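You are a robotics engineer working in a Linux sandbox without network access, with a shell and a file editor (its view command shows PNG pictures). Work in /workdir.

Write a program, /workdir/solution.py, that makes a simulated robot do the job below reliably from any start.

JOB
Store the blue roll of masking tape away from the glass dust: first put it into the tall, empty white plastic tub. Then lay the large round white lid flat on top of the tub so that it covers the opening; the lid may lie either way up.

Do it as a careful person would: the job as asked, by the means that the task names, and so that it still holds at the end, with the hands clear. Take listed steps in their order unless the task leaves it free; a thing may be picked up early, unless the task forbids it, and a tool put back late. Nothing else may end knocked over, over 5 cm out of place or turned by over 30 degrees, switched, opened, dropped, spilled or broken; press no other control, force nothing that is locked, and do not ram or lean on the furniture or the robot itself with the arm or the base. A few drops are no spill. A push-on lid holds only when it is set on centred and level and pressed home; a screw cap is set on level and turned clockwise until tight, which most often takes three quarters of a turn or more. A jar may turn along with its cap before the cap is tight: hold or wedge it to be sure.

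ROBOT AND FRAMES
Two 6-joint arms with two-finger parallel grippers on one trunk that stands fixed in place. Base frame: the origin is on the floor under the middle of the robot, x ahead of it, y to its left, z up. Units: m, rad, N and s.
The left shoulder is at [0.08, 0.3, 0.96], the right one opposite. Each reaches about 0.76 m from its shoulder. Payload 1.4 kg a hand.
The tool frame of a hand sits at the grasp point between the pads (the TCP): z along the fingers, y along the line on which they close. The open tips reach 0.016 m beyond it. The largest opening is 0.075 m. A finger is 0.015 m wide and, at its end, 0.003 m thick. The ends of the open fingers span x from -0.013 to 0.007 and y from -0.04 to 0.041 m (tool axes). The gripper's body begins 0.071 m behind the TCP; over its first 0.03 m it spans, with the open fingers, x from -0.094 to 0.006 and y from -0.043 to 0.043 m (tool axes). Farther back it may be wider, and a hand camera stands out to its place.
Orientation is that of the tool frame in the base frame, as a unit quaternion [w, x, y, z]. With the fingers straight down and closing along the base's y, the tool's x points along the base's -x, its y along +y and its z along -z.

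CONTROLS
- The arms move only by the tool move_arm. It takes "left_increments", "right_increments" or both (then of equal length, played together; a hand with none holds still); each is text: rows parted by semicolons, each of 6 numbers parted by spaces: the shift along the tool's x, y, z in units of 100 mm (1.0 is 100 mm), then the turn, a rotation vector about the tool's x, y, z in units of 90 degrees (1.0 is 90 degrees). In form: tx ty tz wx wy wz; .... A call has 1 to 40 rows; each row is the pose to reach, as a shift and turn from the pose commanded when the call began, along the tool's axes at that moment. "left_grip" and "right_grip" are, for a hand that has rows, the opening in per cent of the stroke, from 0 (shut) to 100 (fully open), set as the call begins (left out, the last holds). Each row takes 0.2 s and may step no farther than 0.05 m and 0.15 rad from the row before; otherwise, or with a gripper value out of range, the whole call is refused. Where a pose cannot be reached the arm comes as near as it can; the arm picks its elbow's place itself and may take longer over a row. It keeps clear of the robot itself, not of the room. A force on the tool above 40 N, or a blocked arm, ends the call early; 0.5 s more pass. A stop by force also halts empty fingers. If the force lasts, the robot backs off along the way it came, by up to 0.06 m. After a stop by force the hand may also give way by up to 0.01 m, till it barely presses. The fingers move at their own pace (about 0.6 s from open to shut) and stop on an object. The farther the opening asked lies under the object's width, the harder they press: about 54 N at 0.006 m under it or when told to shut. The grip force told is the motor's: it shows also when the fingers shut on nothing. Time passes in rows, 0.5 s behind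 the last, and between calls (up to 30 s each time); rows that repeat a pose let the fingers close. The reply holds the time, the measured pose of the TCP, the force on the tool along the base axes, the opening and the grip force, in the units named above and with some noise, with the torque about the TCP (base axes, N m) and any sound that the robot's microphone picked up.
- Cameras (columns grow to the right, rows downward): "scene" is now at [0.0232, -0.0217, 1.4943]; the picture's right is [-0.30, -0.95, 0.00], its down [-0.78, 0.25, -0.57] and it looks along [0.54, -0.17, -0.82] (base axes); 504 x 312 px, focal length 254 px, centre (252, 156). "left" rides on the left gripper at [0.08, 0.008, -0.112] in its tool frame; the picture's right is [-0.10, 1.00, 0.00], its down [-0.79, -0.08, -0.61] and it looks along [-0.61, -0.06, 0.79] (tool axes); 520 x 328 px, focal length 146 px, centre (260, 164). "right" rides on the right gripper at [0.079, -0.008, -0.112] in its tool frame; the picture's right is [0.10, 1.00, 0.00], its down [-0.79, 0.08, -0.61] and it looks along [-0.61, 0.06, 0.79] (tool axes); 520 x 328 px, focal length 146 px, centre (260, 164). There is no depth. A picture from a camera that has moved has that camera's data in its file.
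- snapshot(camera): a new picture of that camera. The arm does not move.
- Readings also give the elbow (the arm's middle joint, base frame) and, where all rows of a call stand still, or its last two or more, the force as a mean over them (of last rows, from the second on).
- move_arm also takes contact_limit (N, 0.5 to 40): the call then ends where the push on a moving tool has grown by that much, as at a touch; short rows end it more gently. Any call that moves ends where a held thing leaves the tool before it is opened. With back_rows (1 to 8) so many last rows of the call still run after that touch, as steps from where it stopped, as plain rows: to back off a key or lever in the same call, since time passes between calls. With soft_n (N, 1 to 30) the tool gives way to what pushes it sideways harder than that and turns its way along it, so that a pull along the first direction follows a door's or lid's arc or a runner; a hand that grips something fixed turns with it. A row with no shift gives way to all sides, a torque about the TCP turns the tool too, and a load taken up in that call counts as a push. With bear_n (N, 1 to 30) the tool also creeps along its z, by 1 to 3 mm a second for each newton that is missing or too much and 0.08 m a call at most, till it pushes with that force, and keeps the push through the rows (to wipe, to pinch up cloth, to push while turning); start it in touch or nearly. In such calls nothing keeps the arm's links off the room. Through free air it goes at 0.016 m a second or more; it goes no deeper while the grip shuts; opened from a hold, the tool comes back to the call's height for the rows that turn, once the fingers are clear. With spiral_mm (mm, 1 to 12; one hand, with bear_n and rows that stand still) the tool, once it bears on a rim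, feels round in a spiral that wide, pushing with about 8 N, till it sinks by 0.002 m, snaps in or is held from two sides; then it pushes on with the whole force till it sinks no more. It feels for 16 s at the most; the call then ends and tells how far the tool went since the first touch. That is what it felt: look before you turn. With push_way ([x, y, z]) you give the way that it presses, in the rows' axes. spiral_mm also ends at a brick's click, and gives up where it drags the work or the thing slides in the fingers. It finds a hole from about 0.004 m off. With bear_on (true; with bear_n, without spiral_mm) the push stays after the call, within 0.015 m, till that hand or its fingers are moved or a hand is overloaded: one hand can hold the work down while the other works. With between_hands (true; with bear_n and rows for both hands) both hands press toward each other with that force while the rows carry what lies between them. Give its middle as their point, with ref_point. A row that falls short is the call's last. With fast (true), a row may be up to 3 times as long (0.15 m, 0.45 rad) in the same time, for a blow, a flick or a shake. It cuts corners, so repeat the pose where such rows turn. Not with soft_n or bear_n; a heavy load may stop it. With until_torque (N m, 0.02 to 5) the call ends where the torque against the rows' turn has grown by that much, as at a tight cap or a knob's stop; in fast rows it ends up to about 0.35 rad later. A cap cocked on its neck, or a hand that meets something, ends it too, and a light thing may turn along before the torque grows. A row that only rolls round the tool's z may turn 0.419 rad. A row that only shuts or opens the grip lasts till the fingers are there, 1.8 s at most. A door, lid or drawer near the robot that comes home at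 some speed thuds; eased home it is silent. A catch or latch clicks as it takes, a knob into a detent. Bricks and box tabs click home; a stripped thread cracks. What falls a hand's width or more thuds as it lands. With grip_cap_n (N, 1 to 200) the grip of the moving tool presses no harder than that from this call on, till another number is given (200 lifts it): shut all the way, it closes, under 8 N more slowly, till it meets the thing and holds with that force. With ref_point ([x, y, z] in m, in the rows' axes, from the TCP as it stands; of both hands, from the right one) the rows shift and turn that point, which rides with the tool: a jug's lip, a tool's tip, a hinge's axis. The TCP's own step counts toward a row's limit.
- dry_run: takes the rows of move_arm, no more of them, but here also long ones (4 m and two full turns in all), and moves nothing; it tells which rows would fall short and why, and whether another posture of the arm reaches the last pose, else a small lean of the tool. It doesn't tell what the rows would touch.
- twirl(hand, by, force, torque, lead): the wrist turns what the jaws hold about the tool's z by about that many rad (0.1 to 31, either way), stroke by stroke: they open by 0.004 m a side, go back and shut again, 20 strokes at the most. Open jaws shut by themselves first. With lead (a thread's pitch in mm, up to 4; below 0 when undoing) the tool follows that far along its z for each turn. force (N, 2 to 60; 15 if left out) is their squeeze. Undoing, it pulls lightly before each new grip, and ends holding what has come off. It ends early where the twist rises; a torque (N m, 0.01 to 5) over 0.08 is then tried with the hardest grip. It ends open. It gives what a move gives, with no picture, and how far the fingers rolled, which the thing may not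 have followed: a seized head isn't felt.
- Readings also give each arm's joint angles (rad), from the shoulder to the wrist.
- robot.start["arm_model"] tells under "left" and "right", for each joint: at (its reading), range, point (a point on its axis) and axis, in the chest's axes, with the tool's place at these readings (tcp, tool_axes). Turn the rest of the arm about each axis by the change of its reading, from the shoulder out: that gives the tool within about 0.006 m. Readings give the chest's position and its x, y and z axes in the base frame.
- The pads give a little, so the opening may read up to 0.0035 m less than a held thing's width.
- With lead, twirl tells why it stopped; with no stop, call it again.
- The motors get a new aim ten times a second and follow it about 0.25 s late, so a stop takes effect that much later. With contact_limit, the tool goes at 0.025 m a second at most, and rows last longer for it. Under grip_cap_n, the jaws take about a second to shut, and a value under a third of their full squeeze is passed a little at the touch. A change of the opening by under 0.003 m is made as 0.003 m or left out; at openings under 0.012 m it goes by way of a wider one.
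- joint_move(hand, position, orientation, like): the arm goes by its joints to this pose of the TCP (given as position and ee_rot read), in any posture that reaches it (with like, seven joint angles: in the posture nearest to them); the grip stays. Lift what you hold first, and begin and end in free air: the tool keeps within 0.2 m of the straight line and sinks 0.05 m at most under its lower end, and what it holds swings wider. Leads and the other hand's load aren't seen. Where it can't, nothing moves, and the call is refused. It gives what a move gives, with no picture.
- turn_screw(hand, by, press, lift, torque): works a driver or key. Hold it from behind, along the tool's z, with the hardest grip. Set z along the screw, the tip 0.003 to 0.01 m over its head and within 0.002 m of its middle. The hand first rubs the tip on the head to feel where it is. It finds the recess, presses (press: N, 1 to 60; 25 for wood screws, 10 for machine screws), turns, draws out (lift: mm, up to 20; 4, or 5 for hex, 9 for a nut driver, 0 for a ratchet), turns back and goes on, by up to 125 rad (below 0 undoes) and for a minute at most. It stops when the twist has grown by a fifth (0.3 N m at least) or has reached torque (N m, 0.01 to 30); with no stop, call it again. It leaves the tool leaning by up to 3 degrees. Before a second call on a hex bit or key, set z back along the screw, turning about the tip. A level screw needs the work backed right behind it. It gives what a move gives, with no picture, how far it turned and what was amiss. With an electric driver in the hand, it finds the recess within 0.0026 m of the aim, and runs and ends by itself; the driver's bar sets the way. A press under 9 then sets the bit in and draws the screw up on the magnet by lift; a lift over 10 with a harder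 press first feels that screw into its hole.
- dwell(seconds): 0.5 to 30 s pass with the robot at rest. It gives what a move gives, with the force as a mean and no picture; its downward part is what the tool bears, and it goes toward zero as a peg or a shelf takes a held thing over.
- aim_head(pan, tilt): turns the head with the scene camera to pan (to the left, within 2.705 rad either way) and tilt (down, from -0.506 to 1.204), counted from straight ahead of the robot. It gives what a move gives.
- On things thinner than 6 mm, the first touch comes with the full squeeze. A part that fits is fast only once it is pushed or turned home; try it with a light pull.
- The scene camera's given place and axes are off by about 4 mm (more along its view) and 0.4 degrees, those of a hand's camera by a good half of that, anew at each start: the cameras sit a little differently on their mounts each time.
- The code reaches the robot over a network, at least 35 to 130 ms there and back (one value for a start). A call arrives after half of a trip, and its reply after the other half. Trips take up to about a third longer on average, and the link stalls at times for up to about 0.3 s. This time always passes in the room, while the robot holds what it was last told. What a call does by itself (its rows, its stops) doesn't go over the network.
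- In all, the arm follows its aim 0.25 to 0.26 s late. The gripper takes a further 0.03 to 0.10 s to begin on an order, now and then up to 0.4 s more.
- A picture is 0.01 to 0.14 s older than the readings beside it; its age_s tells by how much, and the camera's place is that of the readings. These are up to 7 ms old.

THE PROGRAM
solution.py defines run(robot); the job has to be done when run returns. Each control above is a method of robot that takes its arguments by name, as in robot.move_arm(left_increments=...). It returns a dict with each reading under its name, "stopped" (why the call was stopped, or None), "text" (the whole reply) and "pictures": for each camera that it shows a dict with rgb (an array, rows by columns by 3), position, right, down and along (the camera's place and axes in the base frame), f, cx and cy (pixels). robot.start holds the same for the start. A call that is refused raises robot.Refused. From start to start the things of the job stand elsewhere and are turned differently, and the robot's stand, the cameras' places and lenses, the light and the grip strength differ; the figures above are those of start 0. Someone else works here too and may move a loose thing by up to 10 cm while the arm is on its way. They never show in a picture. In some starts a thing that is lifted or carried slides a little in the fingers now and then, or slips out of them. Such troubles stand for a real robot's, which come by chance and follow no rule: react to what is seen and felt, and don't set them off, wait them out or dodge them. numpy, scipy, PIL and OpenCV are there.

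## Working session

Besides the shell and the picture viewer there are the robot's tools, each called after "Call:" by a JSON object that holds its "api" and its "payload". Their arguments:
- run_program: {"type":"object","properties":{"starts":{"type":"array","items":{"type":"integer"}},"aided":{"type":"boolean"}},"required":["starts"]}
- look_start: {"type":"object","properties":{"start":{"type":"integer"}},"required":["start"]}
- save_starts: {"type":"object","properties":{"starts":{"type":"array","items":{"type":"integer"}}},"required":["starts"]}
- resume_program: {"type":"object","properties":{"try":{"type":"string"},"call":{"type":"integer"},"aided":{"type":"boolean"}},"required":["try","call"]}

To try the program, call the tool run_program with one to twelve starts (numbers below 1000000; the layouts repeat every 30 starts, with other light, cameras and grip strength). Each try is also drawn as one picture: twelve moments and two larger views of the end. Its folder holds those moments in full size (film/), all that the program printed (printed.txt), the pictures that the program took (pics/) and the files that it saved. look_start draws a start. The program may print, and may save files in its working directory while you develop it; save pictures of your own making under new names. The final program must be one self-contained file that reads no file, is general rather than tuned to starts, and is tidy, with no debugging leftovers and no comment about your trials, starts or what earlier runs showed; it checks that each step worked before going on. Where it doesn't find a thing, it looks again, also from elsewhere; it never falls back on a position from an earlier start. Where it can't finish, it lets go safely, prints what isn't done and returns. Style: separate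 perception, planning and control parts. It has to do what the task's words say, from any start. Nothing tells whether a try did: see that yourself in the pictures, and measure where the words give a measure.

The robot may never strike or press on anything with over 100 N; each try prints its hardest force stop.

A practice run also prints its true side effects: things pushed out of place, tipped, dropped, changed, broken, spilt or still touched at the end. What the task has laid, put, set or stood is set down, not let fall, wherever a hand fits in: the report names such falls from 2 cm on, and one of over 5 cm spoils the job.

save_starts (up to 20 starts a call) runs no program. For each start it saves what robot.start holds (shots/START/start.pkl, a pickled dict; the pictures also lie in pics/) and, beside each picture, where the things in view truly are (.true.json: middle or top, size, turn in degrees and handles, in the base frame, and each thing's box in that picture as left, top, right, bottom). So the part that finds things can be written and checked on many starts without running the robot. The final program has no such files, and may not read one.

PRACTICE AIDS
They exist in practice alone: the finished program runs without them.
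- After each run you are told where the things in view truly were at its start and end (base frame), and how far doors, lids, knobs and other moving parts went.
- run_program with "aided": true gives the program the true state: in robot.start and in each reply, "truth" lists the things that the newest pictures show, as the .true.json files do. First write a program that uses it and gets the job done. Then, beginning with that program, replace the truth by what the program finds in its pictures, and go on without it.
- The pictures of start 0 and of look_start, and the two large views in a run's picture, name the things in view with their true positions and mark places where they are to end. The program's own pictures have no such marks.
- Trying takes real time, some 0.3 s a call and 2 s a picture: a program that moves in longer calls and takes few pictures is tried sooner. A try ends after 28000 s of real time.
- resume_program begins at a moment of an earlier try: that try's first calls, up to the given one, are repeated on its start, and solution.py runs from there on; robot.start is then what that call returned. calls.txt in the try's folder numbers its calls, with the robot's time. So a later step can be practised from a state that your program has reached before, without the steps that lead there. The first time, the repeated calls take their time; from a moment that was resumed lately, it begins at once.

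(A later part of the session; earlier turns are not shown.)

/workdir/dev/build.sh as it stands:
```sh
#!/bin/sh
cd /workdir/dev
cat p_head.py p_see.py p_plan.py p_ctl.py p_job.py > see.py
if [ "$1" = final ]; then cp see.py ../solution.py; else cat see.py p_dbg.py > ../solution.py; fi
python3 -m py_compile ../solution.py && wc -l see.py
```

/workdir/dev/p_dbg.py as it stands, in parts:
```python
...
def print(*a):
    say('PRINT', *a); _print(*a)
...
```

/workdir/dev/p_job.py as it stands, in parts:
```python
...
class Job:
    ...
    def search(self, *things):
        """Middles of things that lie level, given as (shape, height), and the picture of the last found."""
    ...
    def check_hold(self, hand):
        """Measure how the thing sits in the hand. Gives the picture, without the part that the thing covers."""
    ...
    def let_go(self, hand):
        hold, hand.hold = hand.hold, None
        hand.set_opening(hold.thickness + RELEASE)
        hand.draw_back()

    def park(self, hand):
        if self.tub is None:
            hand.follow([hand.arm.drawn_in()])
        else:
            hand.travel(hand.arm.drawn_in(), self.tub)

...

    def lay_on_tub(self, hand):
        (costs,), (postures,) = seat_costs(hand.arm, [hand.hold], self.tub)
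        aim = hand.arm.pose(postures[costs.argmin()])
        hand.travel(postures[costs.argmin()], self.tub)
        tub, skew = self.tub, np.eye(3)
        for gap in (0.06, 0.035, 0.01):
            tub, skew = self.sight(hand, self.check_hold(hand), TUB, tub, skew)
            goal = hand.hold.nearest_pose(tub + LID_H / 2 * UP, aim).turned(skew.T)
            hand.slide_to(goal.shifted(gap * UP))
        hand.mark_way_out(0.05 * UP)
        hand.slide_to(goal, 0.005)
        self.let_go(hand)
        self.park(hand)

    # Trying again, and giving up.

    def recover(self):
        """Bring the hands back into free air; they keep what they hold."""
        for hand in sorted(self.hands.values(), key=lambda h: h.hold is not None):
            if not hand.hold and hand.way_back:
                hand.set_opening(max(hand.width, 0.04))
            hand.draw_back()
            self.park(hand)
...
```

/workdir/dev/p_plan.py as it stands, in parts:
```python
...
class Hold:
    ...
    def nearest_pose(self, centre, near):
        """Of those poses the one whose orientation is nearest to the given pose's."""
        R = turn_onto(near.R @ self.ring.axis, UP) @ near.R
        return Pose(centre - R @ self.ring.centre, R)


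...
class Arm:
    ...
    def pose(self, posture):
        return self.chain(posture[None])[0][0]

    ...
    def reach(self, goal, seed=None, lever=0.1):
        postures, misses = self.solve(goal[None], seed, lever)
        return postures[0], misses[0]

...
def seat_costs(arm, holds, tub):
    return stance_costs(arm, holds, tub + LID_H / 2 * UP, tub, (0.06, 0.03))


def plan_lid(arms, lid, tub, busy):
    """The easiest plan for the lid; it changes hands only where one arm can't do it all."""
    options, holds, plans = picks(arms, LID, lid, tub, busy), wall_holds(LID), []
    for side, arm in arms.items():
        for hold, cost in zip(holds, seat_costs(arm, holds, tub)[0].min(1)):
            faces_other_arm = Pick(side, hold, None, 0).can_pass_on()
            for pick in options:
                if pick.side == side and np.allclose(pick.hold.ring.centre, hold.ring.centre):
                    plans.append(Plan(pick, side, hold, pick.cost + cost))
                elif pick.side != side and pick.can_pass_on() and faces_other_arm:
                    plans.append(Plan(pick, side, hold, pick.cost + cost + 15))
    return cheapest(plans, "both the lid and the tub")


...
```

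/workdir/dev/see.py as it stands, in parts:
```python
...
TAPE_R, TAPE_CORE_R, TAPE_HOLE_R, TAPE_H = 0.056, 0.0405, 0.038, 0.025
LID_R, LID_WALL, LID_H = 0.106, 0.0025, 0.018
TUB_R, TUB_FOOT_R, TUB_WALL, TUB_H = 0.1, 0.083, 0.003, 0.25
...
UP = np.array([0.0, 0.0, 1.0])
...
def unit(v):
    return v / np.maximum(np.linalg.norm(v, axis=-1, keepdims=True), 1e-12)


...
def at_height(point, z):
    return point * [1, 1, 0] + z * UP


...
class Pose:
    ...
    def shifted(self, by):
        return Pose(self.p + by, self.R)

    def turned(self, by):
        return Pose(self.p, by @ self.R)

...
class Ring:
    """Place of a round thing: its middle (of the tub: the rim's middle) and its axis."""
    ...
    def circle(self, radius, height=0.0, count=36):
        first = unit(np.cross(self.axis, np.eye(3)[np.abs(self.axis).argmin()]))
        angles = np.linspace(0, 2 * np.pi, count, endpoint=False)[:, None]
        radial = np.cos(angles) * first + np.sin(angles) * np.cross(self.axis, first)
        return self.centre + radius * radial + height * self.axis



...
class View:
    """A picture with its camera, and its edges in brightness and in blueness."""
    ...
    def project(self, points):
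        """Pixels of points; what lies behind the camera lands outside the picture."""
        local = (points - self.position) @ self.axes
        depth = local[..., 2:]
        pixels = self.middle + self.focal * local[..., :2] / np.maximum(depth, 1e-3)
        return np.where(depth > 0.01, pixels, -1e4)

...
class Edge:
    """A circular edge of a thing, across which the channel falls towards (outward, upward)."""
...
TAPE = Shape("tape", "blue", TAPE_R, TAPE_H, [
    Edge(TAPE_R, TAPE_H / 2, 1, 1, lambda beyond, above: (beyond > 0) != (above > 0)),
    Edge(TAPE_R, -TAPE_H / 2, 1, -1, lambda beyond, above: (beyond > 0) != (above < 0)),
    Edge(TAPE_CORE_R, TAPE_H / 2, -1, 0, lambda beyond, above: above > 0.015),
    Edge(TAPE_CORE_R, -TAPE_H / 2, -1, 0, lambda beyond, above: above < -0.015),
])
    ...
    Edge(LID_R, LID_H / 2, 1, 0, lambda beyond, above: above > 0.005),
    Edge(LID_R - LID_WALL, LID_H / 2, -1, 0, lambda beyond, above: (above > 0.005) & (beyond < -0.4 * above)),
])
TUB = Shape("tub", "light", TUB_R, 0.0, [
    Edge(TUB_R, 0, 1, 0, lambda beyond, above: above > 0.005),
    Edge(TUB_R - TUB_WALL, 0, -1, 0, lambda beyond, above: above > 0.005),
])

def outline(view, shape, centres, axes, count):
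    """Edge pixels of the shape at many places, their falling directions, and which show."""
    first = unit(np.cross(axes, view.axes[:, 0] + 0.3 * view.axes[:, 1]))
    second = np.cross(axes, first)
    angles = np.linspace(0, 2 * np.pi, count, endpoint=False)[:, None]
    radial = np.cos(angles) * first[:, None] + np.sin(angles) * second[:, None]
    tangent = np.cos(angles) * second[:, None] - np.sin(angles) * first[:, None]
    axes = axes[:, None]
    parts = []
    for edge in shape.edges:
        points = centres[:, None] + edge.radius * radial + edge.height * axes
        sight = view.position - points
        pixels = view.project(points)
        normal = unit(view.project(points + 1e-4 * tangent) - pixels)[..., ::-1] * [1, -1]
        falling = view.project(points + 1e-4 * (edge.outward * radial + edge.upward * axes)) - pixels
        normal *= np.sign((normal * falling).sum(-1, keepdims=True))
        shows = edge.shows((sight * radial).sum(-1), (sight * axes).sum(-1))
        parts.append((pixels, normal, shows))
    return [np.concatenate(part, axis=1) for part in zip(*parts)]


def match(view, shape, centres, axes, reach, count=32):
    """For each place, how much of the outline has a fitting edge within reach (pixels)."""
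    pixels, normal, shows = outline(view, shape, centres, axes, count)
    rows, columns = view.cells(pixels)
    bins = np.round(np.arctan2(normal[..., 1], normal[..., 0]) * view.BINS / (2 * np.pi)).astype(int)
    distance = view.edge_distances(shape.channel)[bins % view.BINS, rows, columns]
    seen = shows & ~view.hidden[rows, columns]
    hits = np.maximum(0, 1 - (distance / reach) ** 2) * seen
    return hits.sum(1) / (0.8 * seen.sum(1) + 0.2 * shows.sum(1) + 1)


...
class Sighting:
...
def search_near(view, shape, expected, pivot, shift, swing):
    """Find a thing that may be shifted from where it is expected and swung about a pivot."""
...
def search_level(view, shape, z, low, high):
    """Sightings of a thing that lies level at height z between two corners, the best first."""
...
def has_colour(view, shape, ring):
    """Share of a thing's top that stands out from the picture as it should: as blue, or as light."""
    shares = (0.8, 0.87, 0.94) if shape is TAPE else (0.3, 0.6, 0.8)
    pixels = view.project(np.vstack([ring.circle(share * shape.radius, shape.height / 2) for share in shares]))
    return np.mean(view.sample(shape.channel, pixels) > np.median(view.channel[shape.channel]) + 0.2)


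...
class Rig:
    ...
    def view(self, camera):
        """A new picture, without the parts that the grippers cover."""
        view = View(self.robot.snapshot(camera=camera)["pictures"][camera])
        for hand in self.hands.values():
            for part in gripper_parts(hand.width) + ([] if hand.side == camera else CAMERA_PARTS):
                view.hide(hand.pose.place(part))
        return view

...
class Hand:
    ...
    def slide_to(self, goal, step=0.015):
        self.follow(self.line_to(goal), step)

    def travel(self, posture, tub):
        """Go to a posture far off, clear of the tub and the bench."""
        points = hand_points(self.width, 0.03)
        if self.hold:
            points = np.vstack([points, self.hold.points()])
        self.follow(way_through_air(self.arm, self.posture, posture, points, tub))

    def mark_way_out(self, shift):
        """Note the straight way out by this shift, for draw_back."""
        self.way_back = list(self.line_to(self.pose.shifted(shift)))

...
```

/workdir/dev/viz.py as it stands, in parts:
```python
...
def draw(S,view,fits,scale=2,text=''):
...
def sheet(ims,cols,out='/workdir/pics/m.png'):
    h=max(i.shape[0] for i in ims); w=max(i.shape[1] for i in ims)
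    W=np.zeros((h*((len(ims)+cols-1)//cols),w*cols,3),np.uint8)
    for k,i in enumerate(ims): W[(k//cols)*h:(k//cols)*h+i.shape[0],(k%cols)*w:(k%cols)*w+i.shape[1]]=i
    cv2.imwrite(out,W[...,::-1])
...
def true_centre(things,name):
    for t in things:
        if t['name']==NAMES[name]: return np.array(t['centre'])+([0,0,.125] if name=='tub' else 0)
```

Call:
{"api": "run_program", "payload": {"starts": [0], "aided": true}}

```text
start 0: the program ran to its end; ended at 182 s after 90 calls; force stops 0; side effects: white pail lid is still touched; picture: runs/008_start0/film.png
truly, at the start (base frame, m): masking tape middle [0.523, 0.12, 0.752], turned -109.0 degrees; kiln wash tub middle [0.501, -0.37, 0.865], turned 2.0 degrees; kiln wash tub lid middle [0.509, -0.092, 0.749], turned -83.0 degrees; marker pen middle [0.55, 0.32, 0.749], turned -90.0 degrees; coral base on its handle middle [0.724, 0.391, 0.767], turned -90.0 degrees; spark lighter middle [0.705, 0.058, 0.75], turned -90.0 degrees; lighter button middle [0.705, 0.087, 0.761], slid to -0.0 (shut 0.0, open 0.006); ultraviolet hand lamp middle [0.705, -0.177, 0.754], turned -90.0 degrees; glass mashing tweezers middle [0.75, 0.075, 0.748], turned -90.0 degrees; hood fan switch middle [0.665, 0.64, 0.777], turned to 0.0 degrees (shut 0.0, open 90.0)
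truly, at the end (base frame, m): masking tape middle [0.506, -0.346, 0.756], turned 27.0 degrees; kiln wash tub middle [0.502, -0.37, 0.865], turned 2.0 degrees; kiln wash tub lid middle [0.501, -0.371, 1.06], turned -96.0 degrees; ultraviolet hand lamp middle [0.705, -0.177, 0.754], turned -90.0 degrees; lid middle [0.785, -0.295, 0.81], turned -90.0 degrees; lid middle [0.8, -0.23, 0.81], turned -90.0 degrees; coral frit jar middle [0.785, -0.295, 0.776], turned -90.0 degrees; quench jar middle [0.775, -0.38, 0.79], turned -90.0 degrees; cobalt frit jar middle [0.8, -0.23, 0.776], turned -90.0 degrees
truly, parts that move: lighter button slides from 0 (shut) to 6 (open) mm: -0 at the start, -0 to -0 on the way, -0 at the end; hood fan switch turns from 0 (shut) to 90 (open) degrees: 0 at the start, 0 to 0 on the way, 0 at the end; tweezer arm turns from 0 (shut) to 5 (open) degrees: -0 at the start, -0 to -0 on the way, -0 at the end; ultraviolet lamp slider slides from 0 (shut) to 8 (open) mm: -0 at the start, -0 to -0 on the way, -0 at the end
Setback: the tub isn't where it was.
Setback: the tub isn't where it was.
Setback: the tub isn't where it was.
Setback: the tub isn't where it was.
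Setback: the tub isn't where it was.
Setback: the tub isn't where it was.
Not done: the tape is in the tub, but the lid does not cover it.
```

```bash
cd /workdir; head -75 runs/008_start0/trace.txt | cut -c1-190
```

```text
  1.2 grip left 40 w 0.0305 F [0.8, 0.0, -0.1]
  4.2 move left to [ 365.1  300.2 1056.2] err [0.4 0.1 3.5] [ 0.  -0.3 -0.5  0.1  0.1  0.1] w 0.0305 F [0.3, 1.0, -0.6]
  7.6 move left to [ 150.4  533.  1070. ] err [-0.4 -2.2 -0. ] [ 0.  -0.5  0.4  0.   0.   0.4] w 0.0305 F [0.7, 3.6, 3.4]
  8.8 grip right 40 w 0.0305 F [-0.4, -0.2, -0.9]
 11.8 move right to [ 276.  -300.2 1054.5] err [-0.4  0.5  1.7] [ 0.3 -0.4 -0.1 -0.   0.3  0.4] w 0.0305 F [0.4, -0.4, -1.9]
 15.2 move right to [ 150.4 -533.  1070. ] err [-1.8 -0.9 -2.2] [-0.6  0.1  0.4 -0.3 -0.5 -0.8] w 0.0305 F [0.7, 1.9, -0.8]
 16.4   pic 1 level tub 0.99 [ 500.7 -366.7  990. ] err [-0.3  3.3 -0. ]
 16.4   pic 1 level tape 0.7525 [517.6 116.2 752.5] err [-5.4 -3.8  0.5]
 16.4 PLAN tape left [  4.2 -47.    9. ] slant 25 q [16.2 49.  87.  19.1 88.4 -3.5] carrier right [ 0. -1.  0.] cost 0.0 5.5
 19.9 grip left 60 w 0.0454 F [0.4, -0.5, 0.2]
 26.2 move left to [533.7 160.4 872.5] err [-1.7 -3.2  1.9] [ 0.3 -0.5  0.4 -0.2 -0.3  0.1] w 0.0454 F [-9.3, 2.2, -0.8]
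 26.2   pic 2 near tape score 0.83 agr 0.83 view 1.00 d [-2.7  2.5 -0.4] dlean 4.0
 26.2   sight tape [517.  127.2 749.5] skew [ 3.9 -0.9  0. ] err [-6.   7.2 -2.5]
 28.6 move left to [533.1 171.3 804.4] err [-1.1 -1.2 -0. ] [ 0.2  0.1 -0.3  0.5 -0.1 -0.3] w 0.0454 F [-0.3, 0.5, 1.3]
 28.6   pic 3 near tape score 0.78 agr 0.80 view 0.91 d [ 4.1 -0.6 -0.9] dlean 0.7
 28.6   sight tape [521.8 126.7 748.4] skew [ 4.  -1.7  0. ] err [-1.2  6.7 -3.6]
 30.6 move left to [537.9 170.9 770.4] err [ 2.1 -1.2 -0.3] [ 0.   0.2 -0.2 -0.4 -0.1  0.2] w 0.0454 F [-7.2, 0.9, 2.8]
 32.0 move left to [537.9 170.9 758.4] err [-1.2  1.  -2.8] [-0.1  0.2  0.3 -0.3  0.1  0.1] w 0.0454 F [-0.7, -0.5, 2.1]
 33.2 grip left 0 w 0.0188 F [-2.2, -0.3, 2.3]
 35.6 move left to [537.6 172.3 855.7] err [-2.9  1.1 -9. ] [ 0.   1.   0.1  0.2  0.1 -0.1] w 0.0188 F [-3.4, 0.7, -3.6]
 35.6   pic 4 near tape score 0.75 agr 0.84 view 0.63 d [2.1 1.4 4. ] dlean 0.5
 35.6   hold tape [  1.2 -45.2   5.8] [-41.5   0.  -91. ] truth [519. 126. 844.]
 38.1 move left to [535.6 170.5 935.8] err [-0.8  2.1  1.6] [-0.2 -0.1 -0.3  0.6 -0.2 -0.4] w 0.0185 F [-2.0, 0.6, -3.2]
 39.2 grip right 75 w 0.0563 F [-1.4, 1.6, -0.4]
 49.1 move right to [470.8  48.5 990. ] err [-1.8  1.4 -1.1] [ 0.1 -0.   0.2  0.2 -0.4 -0.4] w 0.0563 F [0.5, 0.5, 3.3]
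 49.1   pic 5 near tape score 0.75 agr 0.87 view 0.55 d [-4.5  5.   5.1] dlean 3.1
 49.1   sight tape [513.9 132.3 932.3] skew [-0.2  3.1  0. ] err [-7.1  5.3  0.3]
 51.5 move right to [466.5  57.2 932.3] err [-0.3  0.9  1.7] [-0.1 -0.2 -0.   0.2 -0.6 -0.2] w 0.0563 F [-1.5, -1.5, 2.5]
 51.5   pic 6 near tape score 0.94 agr 0.97 view 0.87 d [ 4.8 12.  -0.8] dlean 0.0
 51.5   sight tape [518.7 144.3 931.2] skew [-0.2  3.1  0. ] err [-2.3 17.3 -0.8]
 53.6 move right to [492.5  94.5 931.2] err [0.  0.5 1.1] [ 0.1  0.1 -0.1 -0.2  0.2 -0.1] w 0.0563 F [-2.7, -3.1, 1.4]
 54.8 move right to [500.2 103.6 931.2] err [-0.3  0.3  1.1] [ 0.1  0.1 -0.  -0.3  0.1 -0.1] w 0.0563 F [-2.5, -2.7, 1.5]
 56.2 grip right 0 w 0.0235 F [-3.1, -2.2, 2.8]
 57.4 grip left 43 w 0.0316 F [5.5, -0.4, 1.3]
 59.2 move left to [535.1 172.7 998.6] err [-1.8  0.5  2. ] [-0.1 -0.4  0.2  0.3 -0.2 -0.2] w 0.0316 F [-7.8, 2.7, -3.8]
 65.1 move left to [ 150.4  533.  1070. ] err [ 0.6 -0.2  1.1] [ 0.6  0.2 -0.4  0.3  0.9  0.8] w 0.0316 F [0.9, 1.6, 2.9]
 70.8 move right to [ 469.9 -374.2 1120.9] err [-8.7 -4.8 -4.9] [-1.1 -1.6  2.2 -0.2 -1.   0.1] w 0.0235 F [2.7, -0.3, -0.4]
 70.8   pic 7 near tape score 0.83 agr 0.87 view 0.81 d [-2.5 -2.7 -5.8] dlean 1.8
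 70.8   hold tape [-8.9  5.4 45.9] [   3.1 -100.    -0.3] truth [ 477. -380. 1090.]
 70.8   pic 7 near tub score 0.77 agr 0.84 view 0.68 d [ 2.5 -0.7  1.8] dlean 1.1
 70.8   sight tub [ 502.7 -365.   991.9] skew [1.1 0.2 0. ] err [1.7 5.  1.9]
 74.0 move right to [ 480.  -372.1 1047.6] err [-2.7 -1.4  5. ] [-0.1 -1.   0.3 -0.   0.3 -0. ] w 0.0235 F [-0.1, 0.3, 1.8]
 74.0   pic 8 near tape score 0.82 agr 0.93 view 0.60 d [-3.8 -1.2  6.4] dlean 1.2
 74.0   hold tape [-7.2  4.6 38.5] [   1.1 -100.     0.3] truth [ 491. -374. 1026.]
 74.0   pic 8 near tub score 0.75 agr 0.82 view 0.68 d [-0.5 -0.8 -1.1] dlean 0.8
 74.0   sight tub [ 502.2 -366.6  990.6] skew [0.3 0.2 0. ] err [1.2 3.4 0.6]
 80.0 move right to [ 495.6 -391.5  898.4] err [ 6.7 -0.   3. ] [-0.1  0.3 -1.2 -0.4 -0.4 -0. ] w 0.0232 F [-5.2, 0.2, -2.2]
 81.2 grip right 52 w 0.0392 F [-3.4, 0.2, -0.2]
 86.8 move right to [ 461.2 -379.  1116. ] err [1.3 2.1 3.6] [ 0.6 -0.2  0.  -0.6  0.8  0.4] w 0.0392 F [0.6, 0.9, -1.4]
 86.8   pic 9 near tub score 0.80 agr 0.83 view 0.82 d [ 0.8 -0.6 -0.6] dlean 0.3
 86.8   sight tub [ 504.1 -365.4  991.5] skew [ 1.2 -0.1  0. ] err [2.1 4.6 1.5]
 86.8   blue 0.043
 93.1 move right to [ 150.4 -533.  1070. ] err [-2.6  1.   0.6] [-0.6 -0.4  0.2  0.1 -0.2  0.1] w 0.0392 F [1.0, -1.3, 1.6]
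 93.1   pic 10 level tub 0.99 [ 501.4 -367.   990. ] err [-0.6  3.  -0. ]
 93.1   pic 10 level lid 0.749 [506.4 -93.7 749. ] err [-2.6 -1.7 -0. ]
 93.1 PLAN lid right [   6.4 -104.8   11.1] slant 30 q [37.7 46.1 94.5  9.7 93.8  6.7] carrier right [-0.5  0.  -0.9] cost 0.1 0.4
 95.5 grip right 37 w 0.0283 F [1.6, -1.7, 2.6]
104.0 move right to [454.1  -3.  871.9] err [-0.3 -0.4 -1.2] [ 0.   0.2 -0.1  0.2  0.1  0.1] w 0.0283 F [4.7, 4.1, -1.1]
104.0   pic 11 near lid score 0.79 agr 0.83 view 0.81 d [ 7.7 13.2  1.7] dlean 0.2
104.0   sight lid [513.8 -80.8 750.7] skew [-0.1  0.1  0. ] err [ 4.8 11.2  1.7]
106.2 move right to [461.5   9.9 808.6] err [ 2.2 -2.6  1.4] [-0.4 -0.2 -0.   0.1 -0.1 -0.1] w 0.0283 F [0.1, -0.7, 0.3]
106.2   pic 12 near lid score 0.76 agr 0.84 view 0.67 d [ 0.2 -1.3 -1.2] dlean 0.2
106.2   sight lid [513.9 -82.2 749.4] skew [-0.2  0.3  0. ] err [4.9 9.8 0.4]
108.1 move right to [461.5   8.5 774.3] err [ 1.1  0.3 -0. ] [-0.   0.   0.1 -0.4  0.1  0.1] w 0.0283 F [1.1, 0.2, 1.8]
109.5 move right to [461.5   8.5 762.3] err [0.1 2.3 2.1] [ 0.2 -0.2 -0.1 -0.   0.  -0.2] w 0.0283 F [0.3, -0.5, 1.5]
110.7 grip right 0 w 0.002 F [0.4, 0.2, 2.1]
113.0 move right to [461.6  10.7 864. ] err [-2.  -0.1 -5.3] [0.1 0.5 0.1 0.  0.  0.2] w 0.002 F [-0.1, -0.5, -3.2]
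113.0   pic 13 near lid score 0.56 agr 0.66 view 0.53 d [ 6.2 11.4 -1.9] dlean 0.2
113.0   hold lid [ -2.3 -98.   18.4] [-50.2   0.2 -86.5] truth [514. -78. 843.]
118.0 move right to [ 473.3 -272.4 1073.9] err [-2.   0.3  1.2] [-0.2 -0.2 -0.   0.4 -0.6  0.1] w 0.002 F [5.4, 0.8, 2.9]
118.0   pic 14 near lid score 0.55 agr 0.65 view 0.53 d [-0.4  0.4  0.3] dlean 0.0
118.0   hold lid [ -2.1 -97.6  18. ] [-50.2   0.1 -86.5] truth [ 490. -371. 1058.]
118.0   pic 14 near tub score 0.51 agr 0.98 view 0.18 d [6.  1.9 3.8] dlean 1.9
118.0   sight tub [ 510.  -365.5  995.6] skew [-0.3 -1.9  0. ] err [8.  4.5 5.6]
119.4 move right to [ 482.4 -271.3 1079.2] err [-1.7  1.4  4. ] [ 0.2 -0.8  0.4 -0.2 -0.1 -0.1] w 0.002 F [-5.9, 0.5, -4.2]
```

View /workdir/runs/008_start0/film.png

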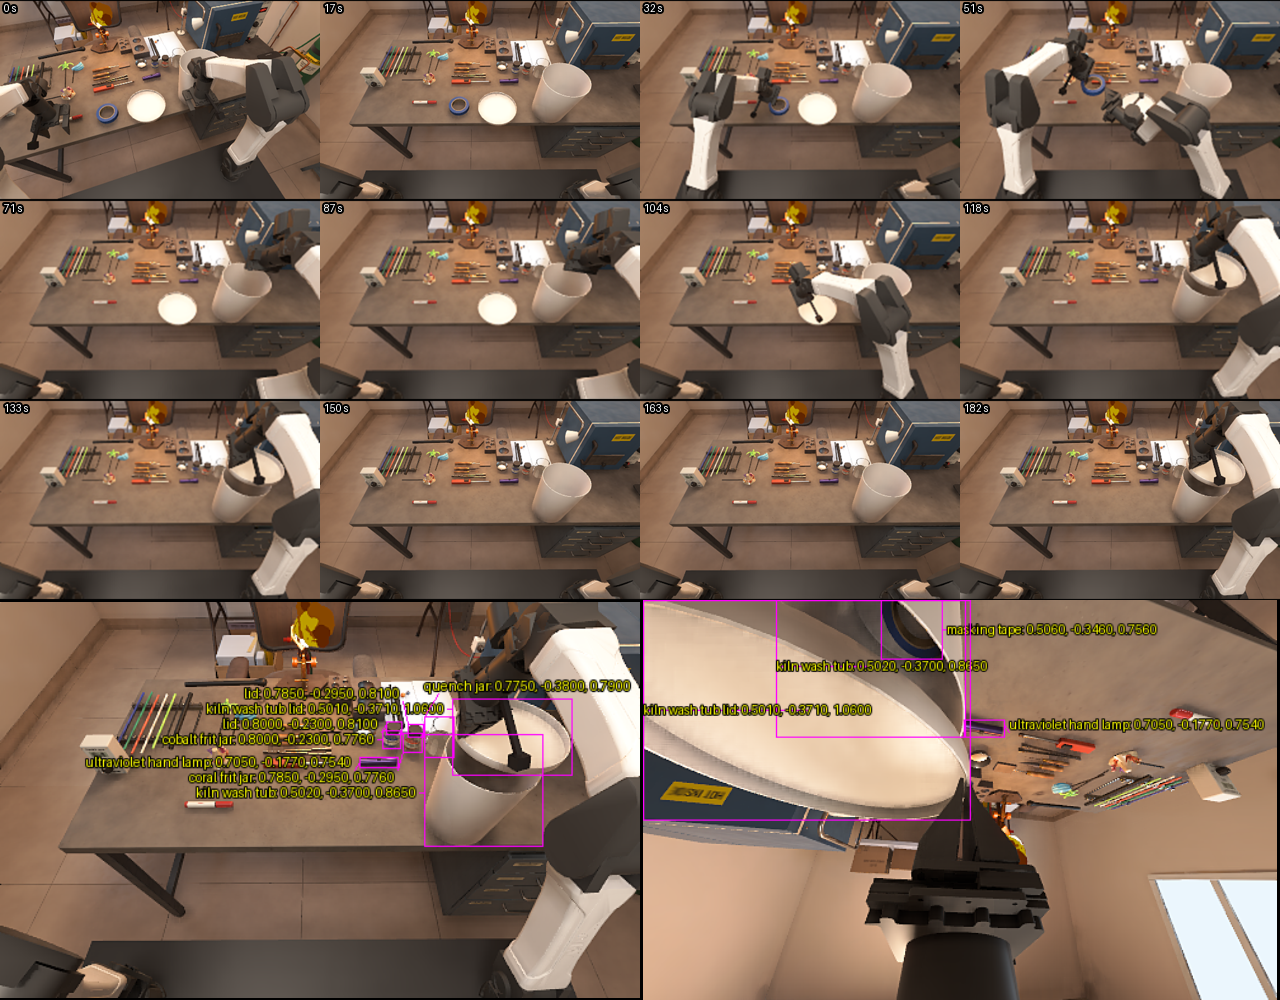

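```bash
cd /workdir/dev; cat > ov.py <<'EOF'
"""ov.py RUN cols scale n1 n2 ... : overlays of logged fits"""
import sys,see as S
from viz import *
def load(run):
    _,log=pickle.load(open(f'/workdir/runs/{run}/log.pkl','rb'))
    return {e['n']:e for e in log if e['kind']=='pic'},[e for e in log if e['kind']=='near']
SH={'tape':S.TAPE,'lid':S.LID,'tub':S.TUB}
if __name__=='__main__':
    pics,near=load(sys.argv[1]); ims=[]
    for n in map(int,sys.argv[4:]):
        v=S.View(pics[n]['pic']); fits=[]
        for e in near:
            if e['n']==n:
                v.hidden=np.unpackbits(e['hidden'])[:v.hidden.size].reshape(v.hidden.shape)>0
                fits.append((SH[e['shape']],S.Sighting(S.Ring(*e['ring']),e['agreement'],e['in_view'])))
        ims.append(draw(S,v,fits,float(sys.argv[3]),str(n)))
    sheet(ims,int(sys.argv[2]))
EOF
python3 ov.py 008_start0 3 1 3 5 6 7 8 9 11 12 13
```

```text
(no output)
```

View /workdir/pics/m.png

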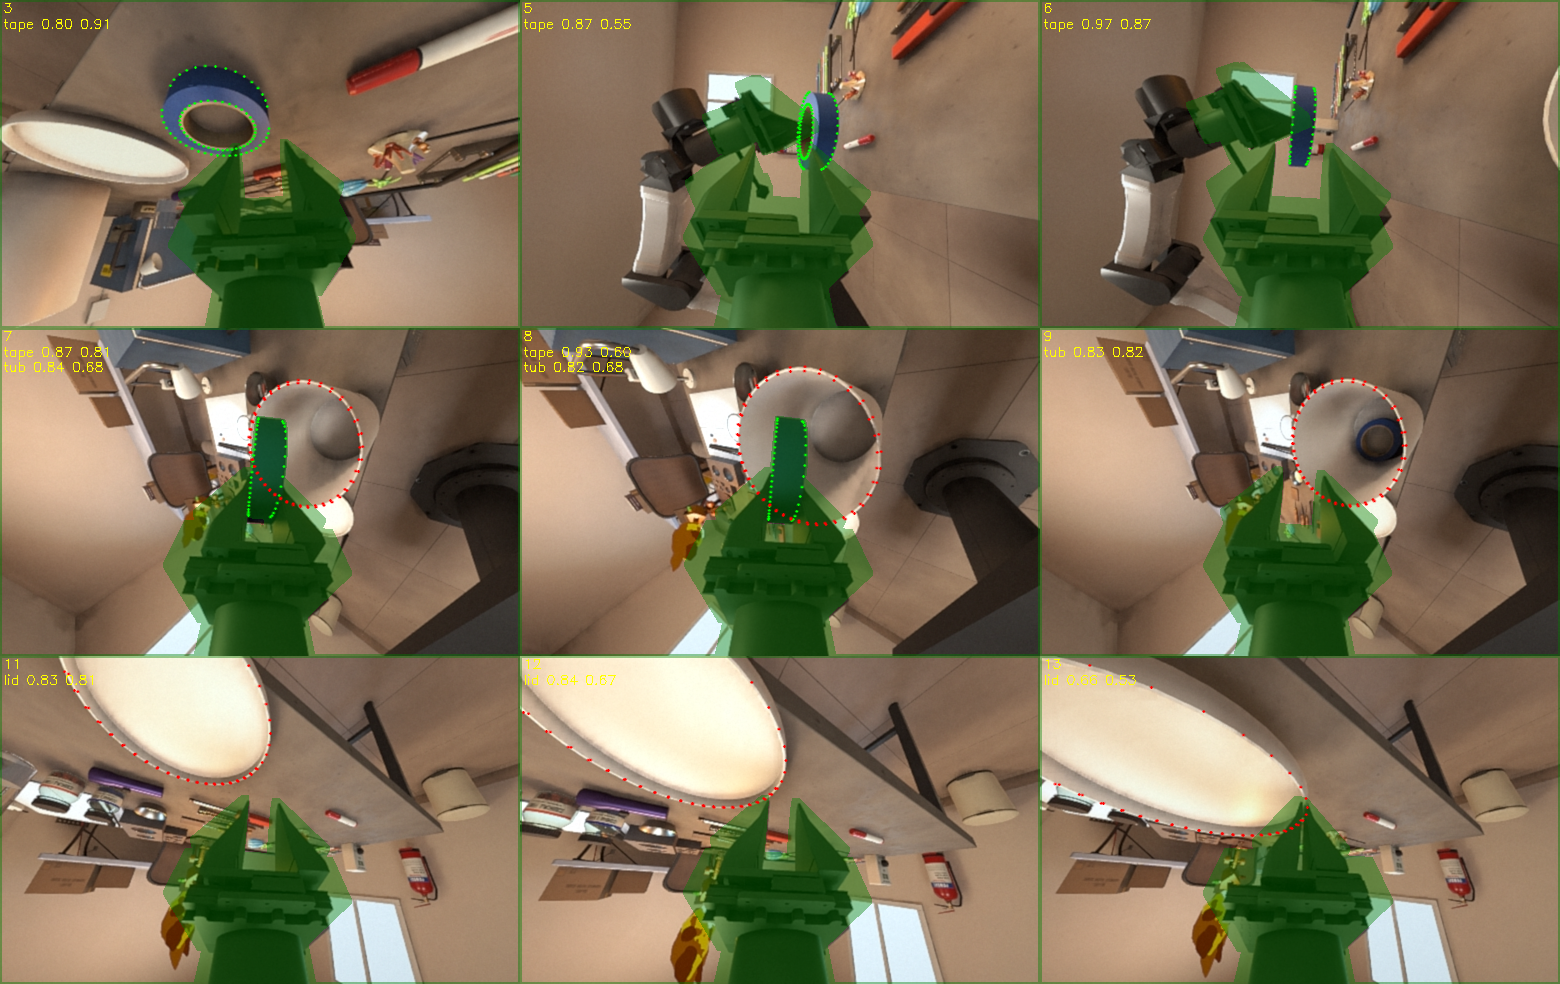

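```bash
cd /workdir/dev; python3 - <<'EOF'
import see as S
from viz import *
from ov import *
pics,near=load('008_start0'); ims=[]
for n in (13,14):
    v=S.View(pics[n]['pic']); e=[e for e in near if e['n']==n and e['shape']=='lid'][0]; r=S.Ring(*e['ring'])
    im=cv2.resize(pics[n]['pic']['rgb'][:200,:320],None,fx=4,fy=4,interpolation=cv2.INTER_CUBIC)
    for rad,h,c in ((.106,.009,(255,0,0)),(.1035,.009,(0,160,0)),(.106,-.009,(0,0,255)),(.1035,-.006,(255,0,255))):
        for p in v.project(r.circle(rad,h,60)):
            if abs(p).max()<2000: cv2.circle(im,(int((p[0]+.5)*4),int((p[1]+.5)*4)),2,c,-1)
    ims.append(im)
sheet(ims,1)
EOF
```

```text
(no output)
```

View /workdir/pics/m.png

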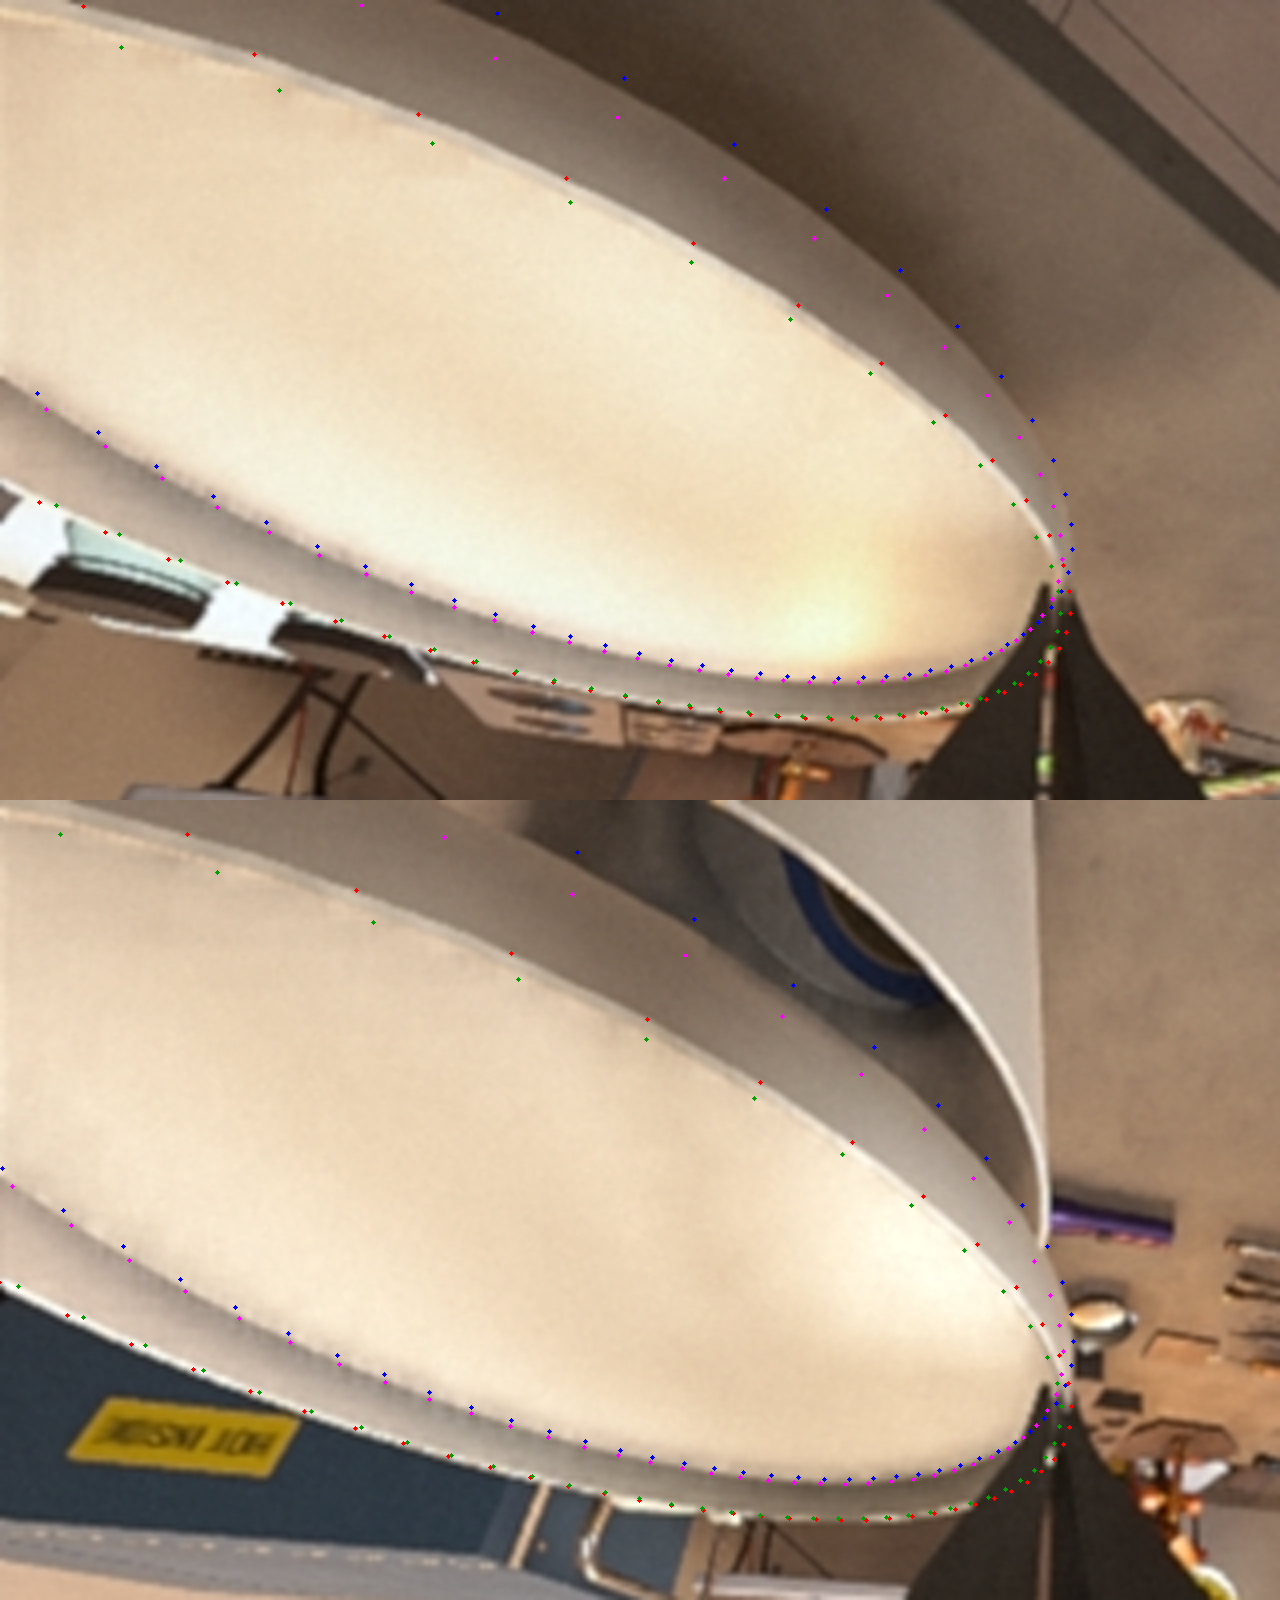

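```bash
cd /workdir/dev; python3 - <<'EOF'
s=open('p_see.py').read()
s=s.replace('''    Edge(LID_R - LID_WALL, LID_H / 2, -1, 0, lambda beyond, above: (above > 0.005) & (beyond < -0.4 * above)),
''','''    Edge(LID_R, -LID_H / 2, 1, -1, lambda beyond, above: (above > 0.02) & (beyond > 0.3 * above)),
    Edge(LID_R - LID_WALL, LID_WALL - LID_H / 2, 1, 1, lambda beyond, above: (above > 0.02) & (beyond < -0.4 * above)),
''')
a=s.index('def outline'); b=s.index('def match')
s=s[:a]+'''def circular_edges(view, shape, centres, axes, count):
    """For each edge: its points, the directions along it and of the fall across it, and which points show."""
    first = unit(np.cross(axes, view.axes[:, 0] + 0.3 * view.axes[:, 1]))
    second = np.cross(axes, first)
    angles = np.linspace(0, 2 * np.pi, count, endpoint=False)[:, None]
    radial = np.cos(angles) * first + np.sin(angles) * second
    along = np.cos(angles) * second - np.sin(angles) * first
    for edge in shape.edges:
        points = centres + edge.radius * radial + edge.height * axes
        sight = view.position - points
        yield (points, along, edge.outward * radial + edge.upward * axes,
               edge.shows((sight * radial).sum(-1), (sight * axes).sum(-1)))


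def flanks(view, shape, centres, axes, count):
    """The same for the two straight lines along which the view grazes the outer wall."""
    across = np.cross(axes, view.position - centres)
    near = np.minimum(1, shape.radius / np.linalg.norm(across, axis=-1, keepdims=True))
    heights = np.linspace(-0.35, 0.35, count // 8)[:, None] * shape.height
    for side in (-1, 1):
        radial = near * np.cross(unit(across), axes) + side * np.sqrt(1 - near ** 2) * unit(across)
        points = centres + shape.radius * radial + heights * axes
        yield points, axes, radial, np.broadcast_to(near[..., 0] < 0.8, points.shape[:-1])


def outline(view, shape, centres, axes, count):
    """Edge pixels of the shape at many places, the directions of the fall across them, and which show."""
    place = view, shape, centres[:, None], axes[:, None], count
    parts = []
    for points, along, falling, shows in [*circular_edges(*place), *(flanks(*place) if shape is TAPE else [])]:
        pixels = view.project(points)
        normal = unit(view.project(points + 1e-4 * along) - pixels)[..., ::-1] * [1, -1]
        normal *= np.sign((normal * (view.project(points + 1e-4 * falling) - pixels)).sum(-1, keepdims=True))
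        parts.append((pixels, normal, shows))
    return [np.concatenate(part, axis=1) for part in zip(*parts)]


'''+s[b:]
open('p_see.py','w').write(s)
s=open('p_head.py').read()
s=s.replace("0.106, 0.0025, 0.018","0.106, 0.002, 0.018")
open('p_head.py','w').write(s)
EOF
./build.sh
cat > refit.py <<'EOF'
import sys,see as S
from ov import *
np.set_printoptions(precision=1,suppress=True,linewidth=200)
for run in sys.argv[1:]:
    pics,near=load(run)
    for e in near[:16]:
        v=S.View(pics[e['n']]['pic']); v.hidden=np.unpackbits(e['hidden'])[:v.hidden.size].reshape(v.hidden.shape)>0
        f=S.search_near(v,SH[e['shape']],S.Ring(*e['expected']),e['pivot'],e['shift'],e['swing'])
        print(e['n'],e['shape'],'agr %.2f->%.2f score %.2f'%(e['agreement'],f.agreement,f.score),(f.ring.centre-e['ring'][0])*1000,np.degrees(f.ring.axis-e['ring'][1]))
EOF
python3 refit.py 008_start0; python3 - <<'EOF'
import see as S
from viz import *
np.set_printoptions(precision=1,suppress=True,linewidth=200)
for i in range(0,30,3):
    s=pickle.load(open(f'../shots/{i}/start.pkl','rb')); T=json.load(open(f'../shots/{i}/pics/000_scene.true.json'))['things']
    v=S.View(s['pictures']['scene']); out=''
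    for sh,z in ((S.TAPE,.7525),(S.LID,.749)):
        f=S.search_level(v,sh,z,(0.1,-0.7),(0.85,0.7))[0]; out+=' %s %.2f %.2f %s'%(sh.name,f.score,S.has_colour(v,sh,f.ring),(f.ring.centre-true_centre(T,sh.name))[:2]*1000)
    print(i,out)
EOF
```

```text
1116 see.py
2 tape agr 0.83->0.84 score 0.84 [-0.   0.1  0.1] [ 0.  -0.1  0. ]
3 tape agr 0.80->0.82 score 0.80 [ 0.1 -0.1 -0. ] [-0.1  0.1 -0. ]
4 tape agr 0.84->0.83 score 0.74 [ 0.3  0.1 -0.1] [ 0.   0.2 -0. ]
5 tape agr 0.87->0.85 score 0.73 [ 0.1  1.2 -0.2] [-0.2 -0.3 -0. ]
6 tape agr 0.97->0.90 score 0.88 [-1.7 -4.7  0.1] [0.1 0.3 0. ]
7 tape agr 0.87->0.86 score 0.81 [-7.2 -1.   6.8] [ 1.4  1.6 -1.2]
7 tub agr 0.84->0.84 score 0.77 [0. 0. 0.] [0. 0. 0.]
8 tape agr 0.93->0.93 score 0.82 [-0.9 -1.3  4.4] [-0.7 -1.3  0.6]
8 tub agr 0.82->0.82 score 0.75 [0. 0. 0.] [0. 0. 0.]
9 tub agr 0.83->0.83 score 0.80 [0. 0. 0.] [0. 0. 0.]
11 lid agr 0.83->0.95 score 0.90 [0.  0.  0.5] [-0.4 -0.2 -0. ]
12 lid agr 0.84->0.96 score 0.88 [ 0.1 -0.1  0.3] [-0.3 -0.2 -0. ]
13 lid agr 0.66->0.79 score 0.69 [ 1.7 -0.3 -0.4] [-0.7 -0.1 -0. ]
14 lid agr 0.65->0.80 score 0.69 [ 1.2 -1.  -0.4] [-0.6  0.2  0. ]
14 tub agr 0.98->0.98 score 0.51 [0. 0. 0.] [0. 0. 0.]
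15 lid agr 0.66->0.82 score 0.72 [ 2.7 -0.3 -1. ] [-0.6  0.7  0. ]
0  tape 0.82 1.00 [-7.4 -4.7] lid 0.88 1.00 [-4.3 -2.5]
3  tape 0.83 1.00 [ 3.4 -0.1] lid 0.80 1.00 [ 3.6 -3.3]
6  tape 0.79 0.99 [-5.1 -2.6] lid 0.88 1.00 [-4.3 -1.8]
9  tape 0.85 1.00 [-5.7  4.9] lid 0.86 1.00 [-3.8  5.6]
12  tape 0.87 1.00 [-0.5  1.5] lid 0.87 1.00 [0.5 0.5]
15  tape 0.69 0.70 [1.9 8.7] lid 0.79 1.00 [4.1 5.7]
18  tape 0.87 1.00 [-2.1 -0.4] lid 0.86 1.00 [-1.7 -0.8]
21  tape 0.70 0.85 [-4.7 -0.2] lid 0.86 1.00 [-7.7  2.5]
24  tape 0.84 1.00 [-1.9 -2.7] lid 0.87 1.00 [ 0.3 -3. ]
27  tape 0.85 1.00 [0.8 4. ] lid 0.84 1.00 [2.3 1.9]
```

```bash
cd /workdir/dev; python3 - <<'EOF'
s=open('p_job.py').read()
a=s.index('    def lay_on_tub'); b=s.index('    # Trying again')
s=s[:a]+'''    def lay_on_tub(self, hand):
        (costs,), (postures,) = seat_costs(hand.arm, [hand.hold], self.tub)
        aim = hand.arm.pose(postures[costs.argmin()])
        hand.travel(hand.arm.reach(lookout(aim, hand.hold), postures[costs.argmin()], lever=0.03)[0], self.tub)
        tub, skew = self.sight(hand, self.check_hold(hand), TUB, self.tub, np.eye(3))
        for gap in (0.04, 0.012):
            goal = hand.hold.nearest_pose(tub + LID_H / 2 * UP, aim).turned(skew.T)
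            hand.slide_to(goal.shifted(gap * UP), 0.02)
            self.check_hold(hand)
        goal = hand.hold.nearest_pose(tub + LID_H / 2 * UP, aim).turned(skew.T)
        hand.mark_way_out(0.05 * UP)
        hand.slide_to(goal, 0.005)
        self.let_go(hand)
        self.park(hand)

'''+s[b:]
open('p_job.py','w').write(s)
s=open('p_plan.py').read()
s=s.replace('''def plan_lid(''','''def lookout(above_seat, hold):
    """The pose beside the tub from which the hand's camera sees the rim past the held lid."""
    aside = unit(at_height(above_seat.R @ hold.ring.centre, 0))
    back = unit(at_height(above_seat.R[:, 0], 0))
    return above_seat.shifted(0.15 * aside + 0.045 * back)


def plan_lid(''')
open('p_plan.py','w').write(s)
EOF
./build.sh
cat > /workdir/dev/res.py <<'EOF'
"""res.py RUNPREFIX [pattern]: short digest of traces"""
import sys,glob,re
pat=re.compile(sys.argv[2] if len(sys.argv)>2 else 'PLAN|PRINT|STOP|HEARD|sight|level|blue')
for d in sorted(glob.glob(f'/workdir/runs/{sys.argv[1]}*')):
    print('==',d.split('/')[-1])
    for l in open(d+'/trace.txt'):
        if pat.search(l): print(re.sub(r'\s+',' ',l.strip())[:170])
EOF
```

```text
1124 see.py
```

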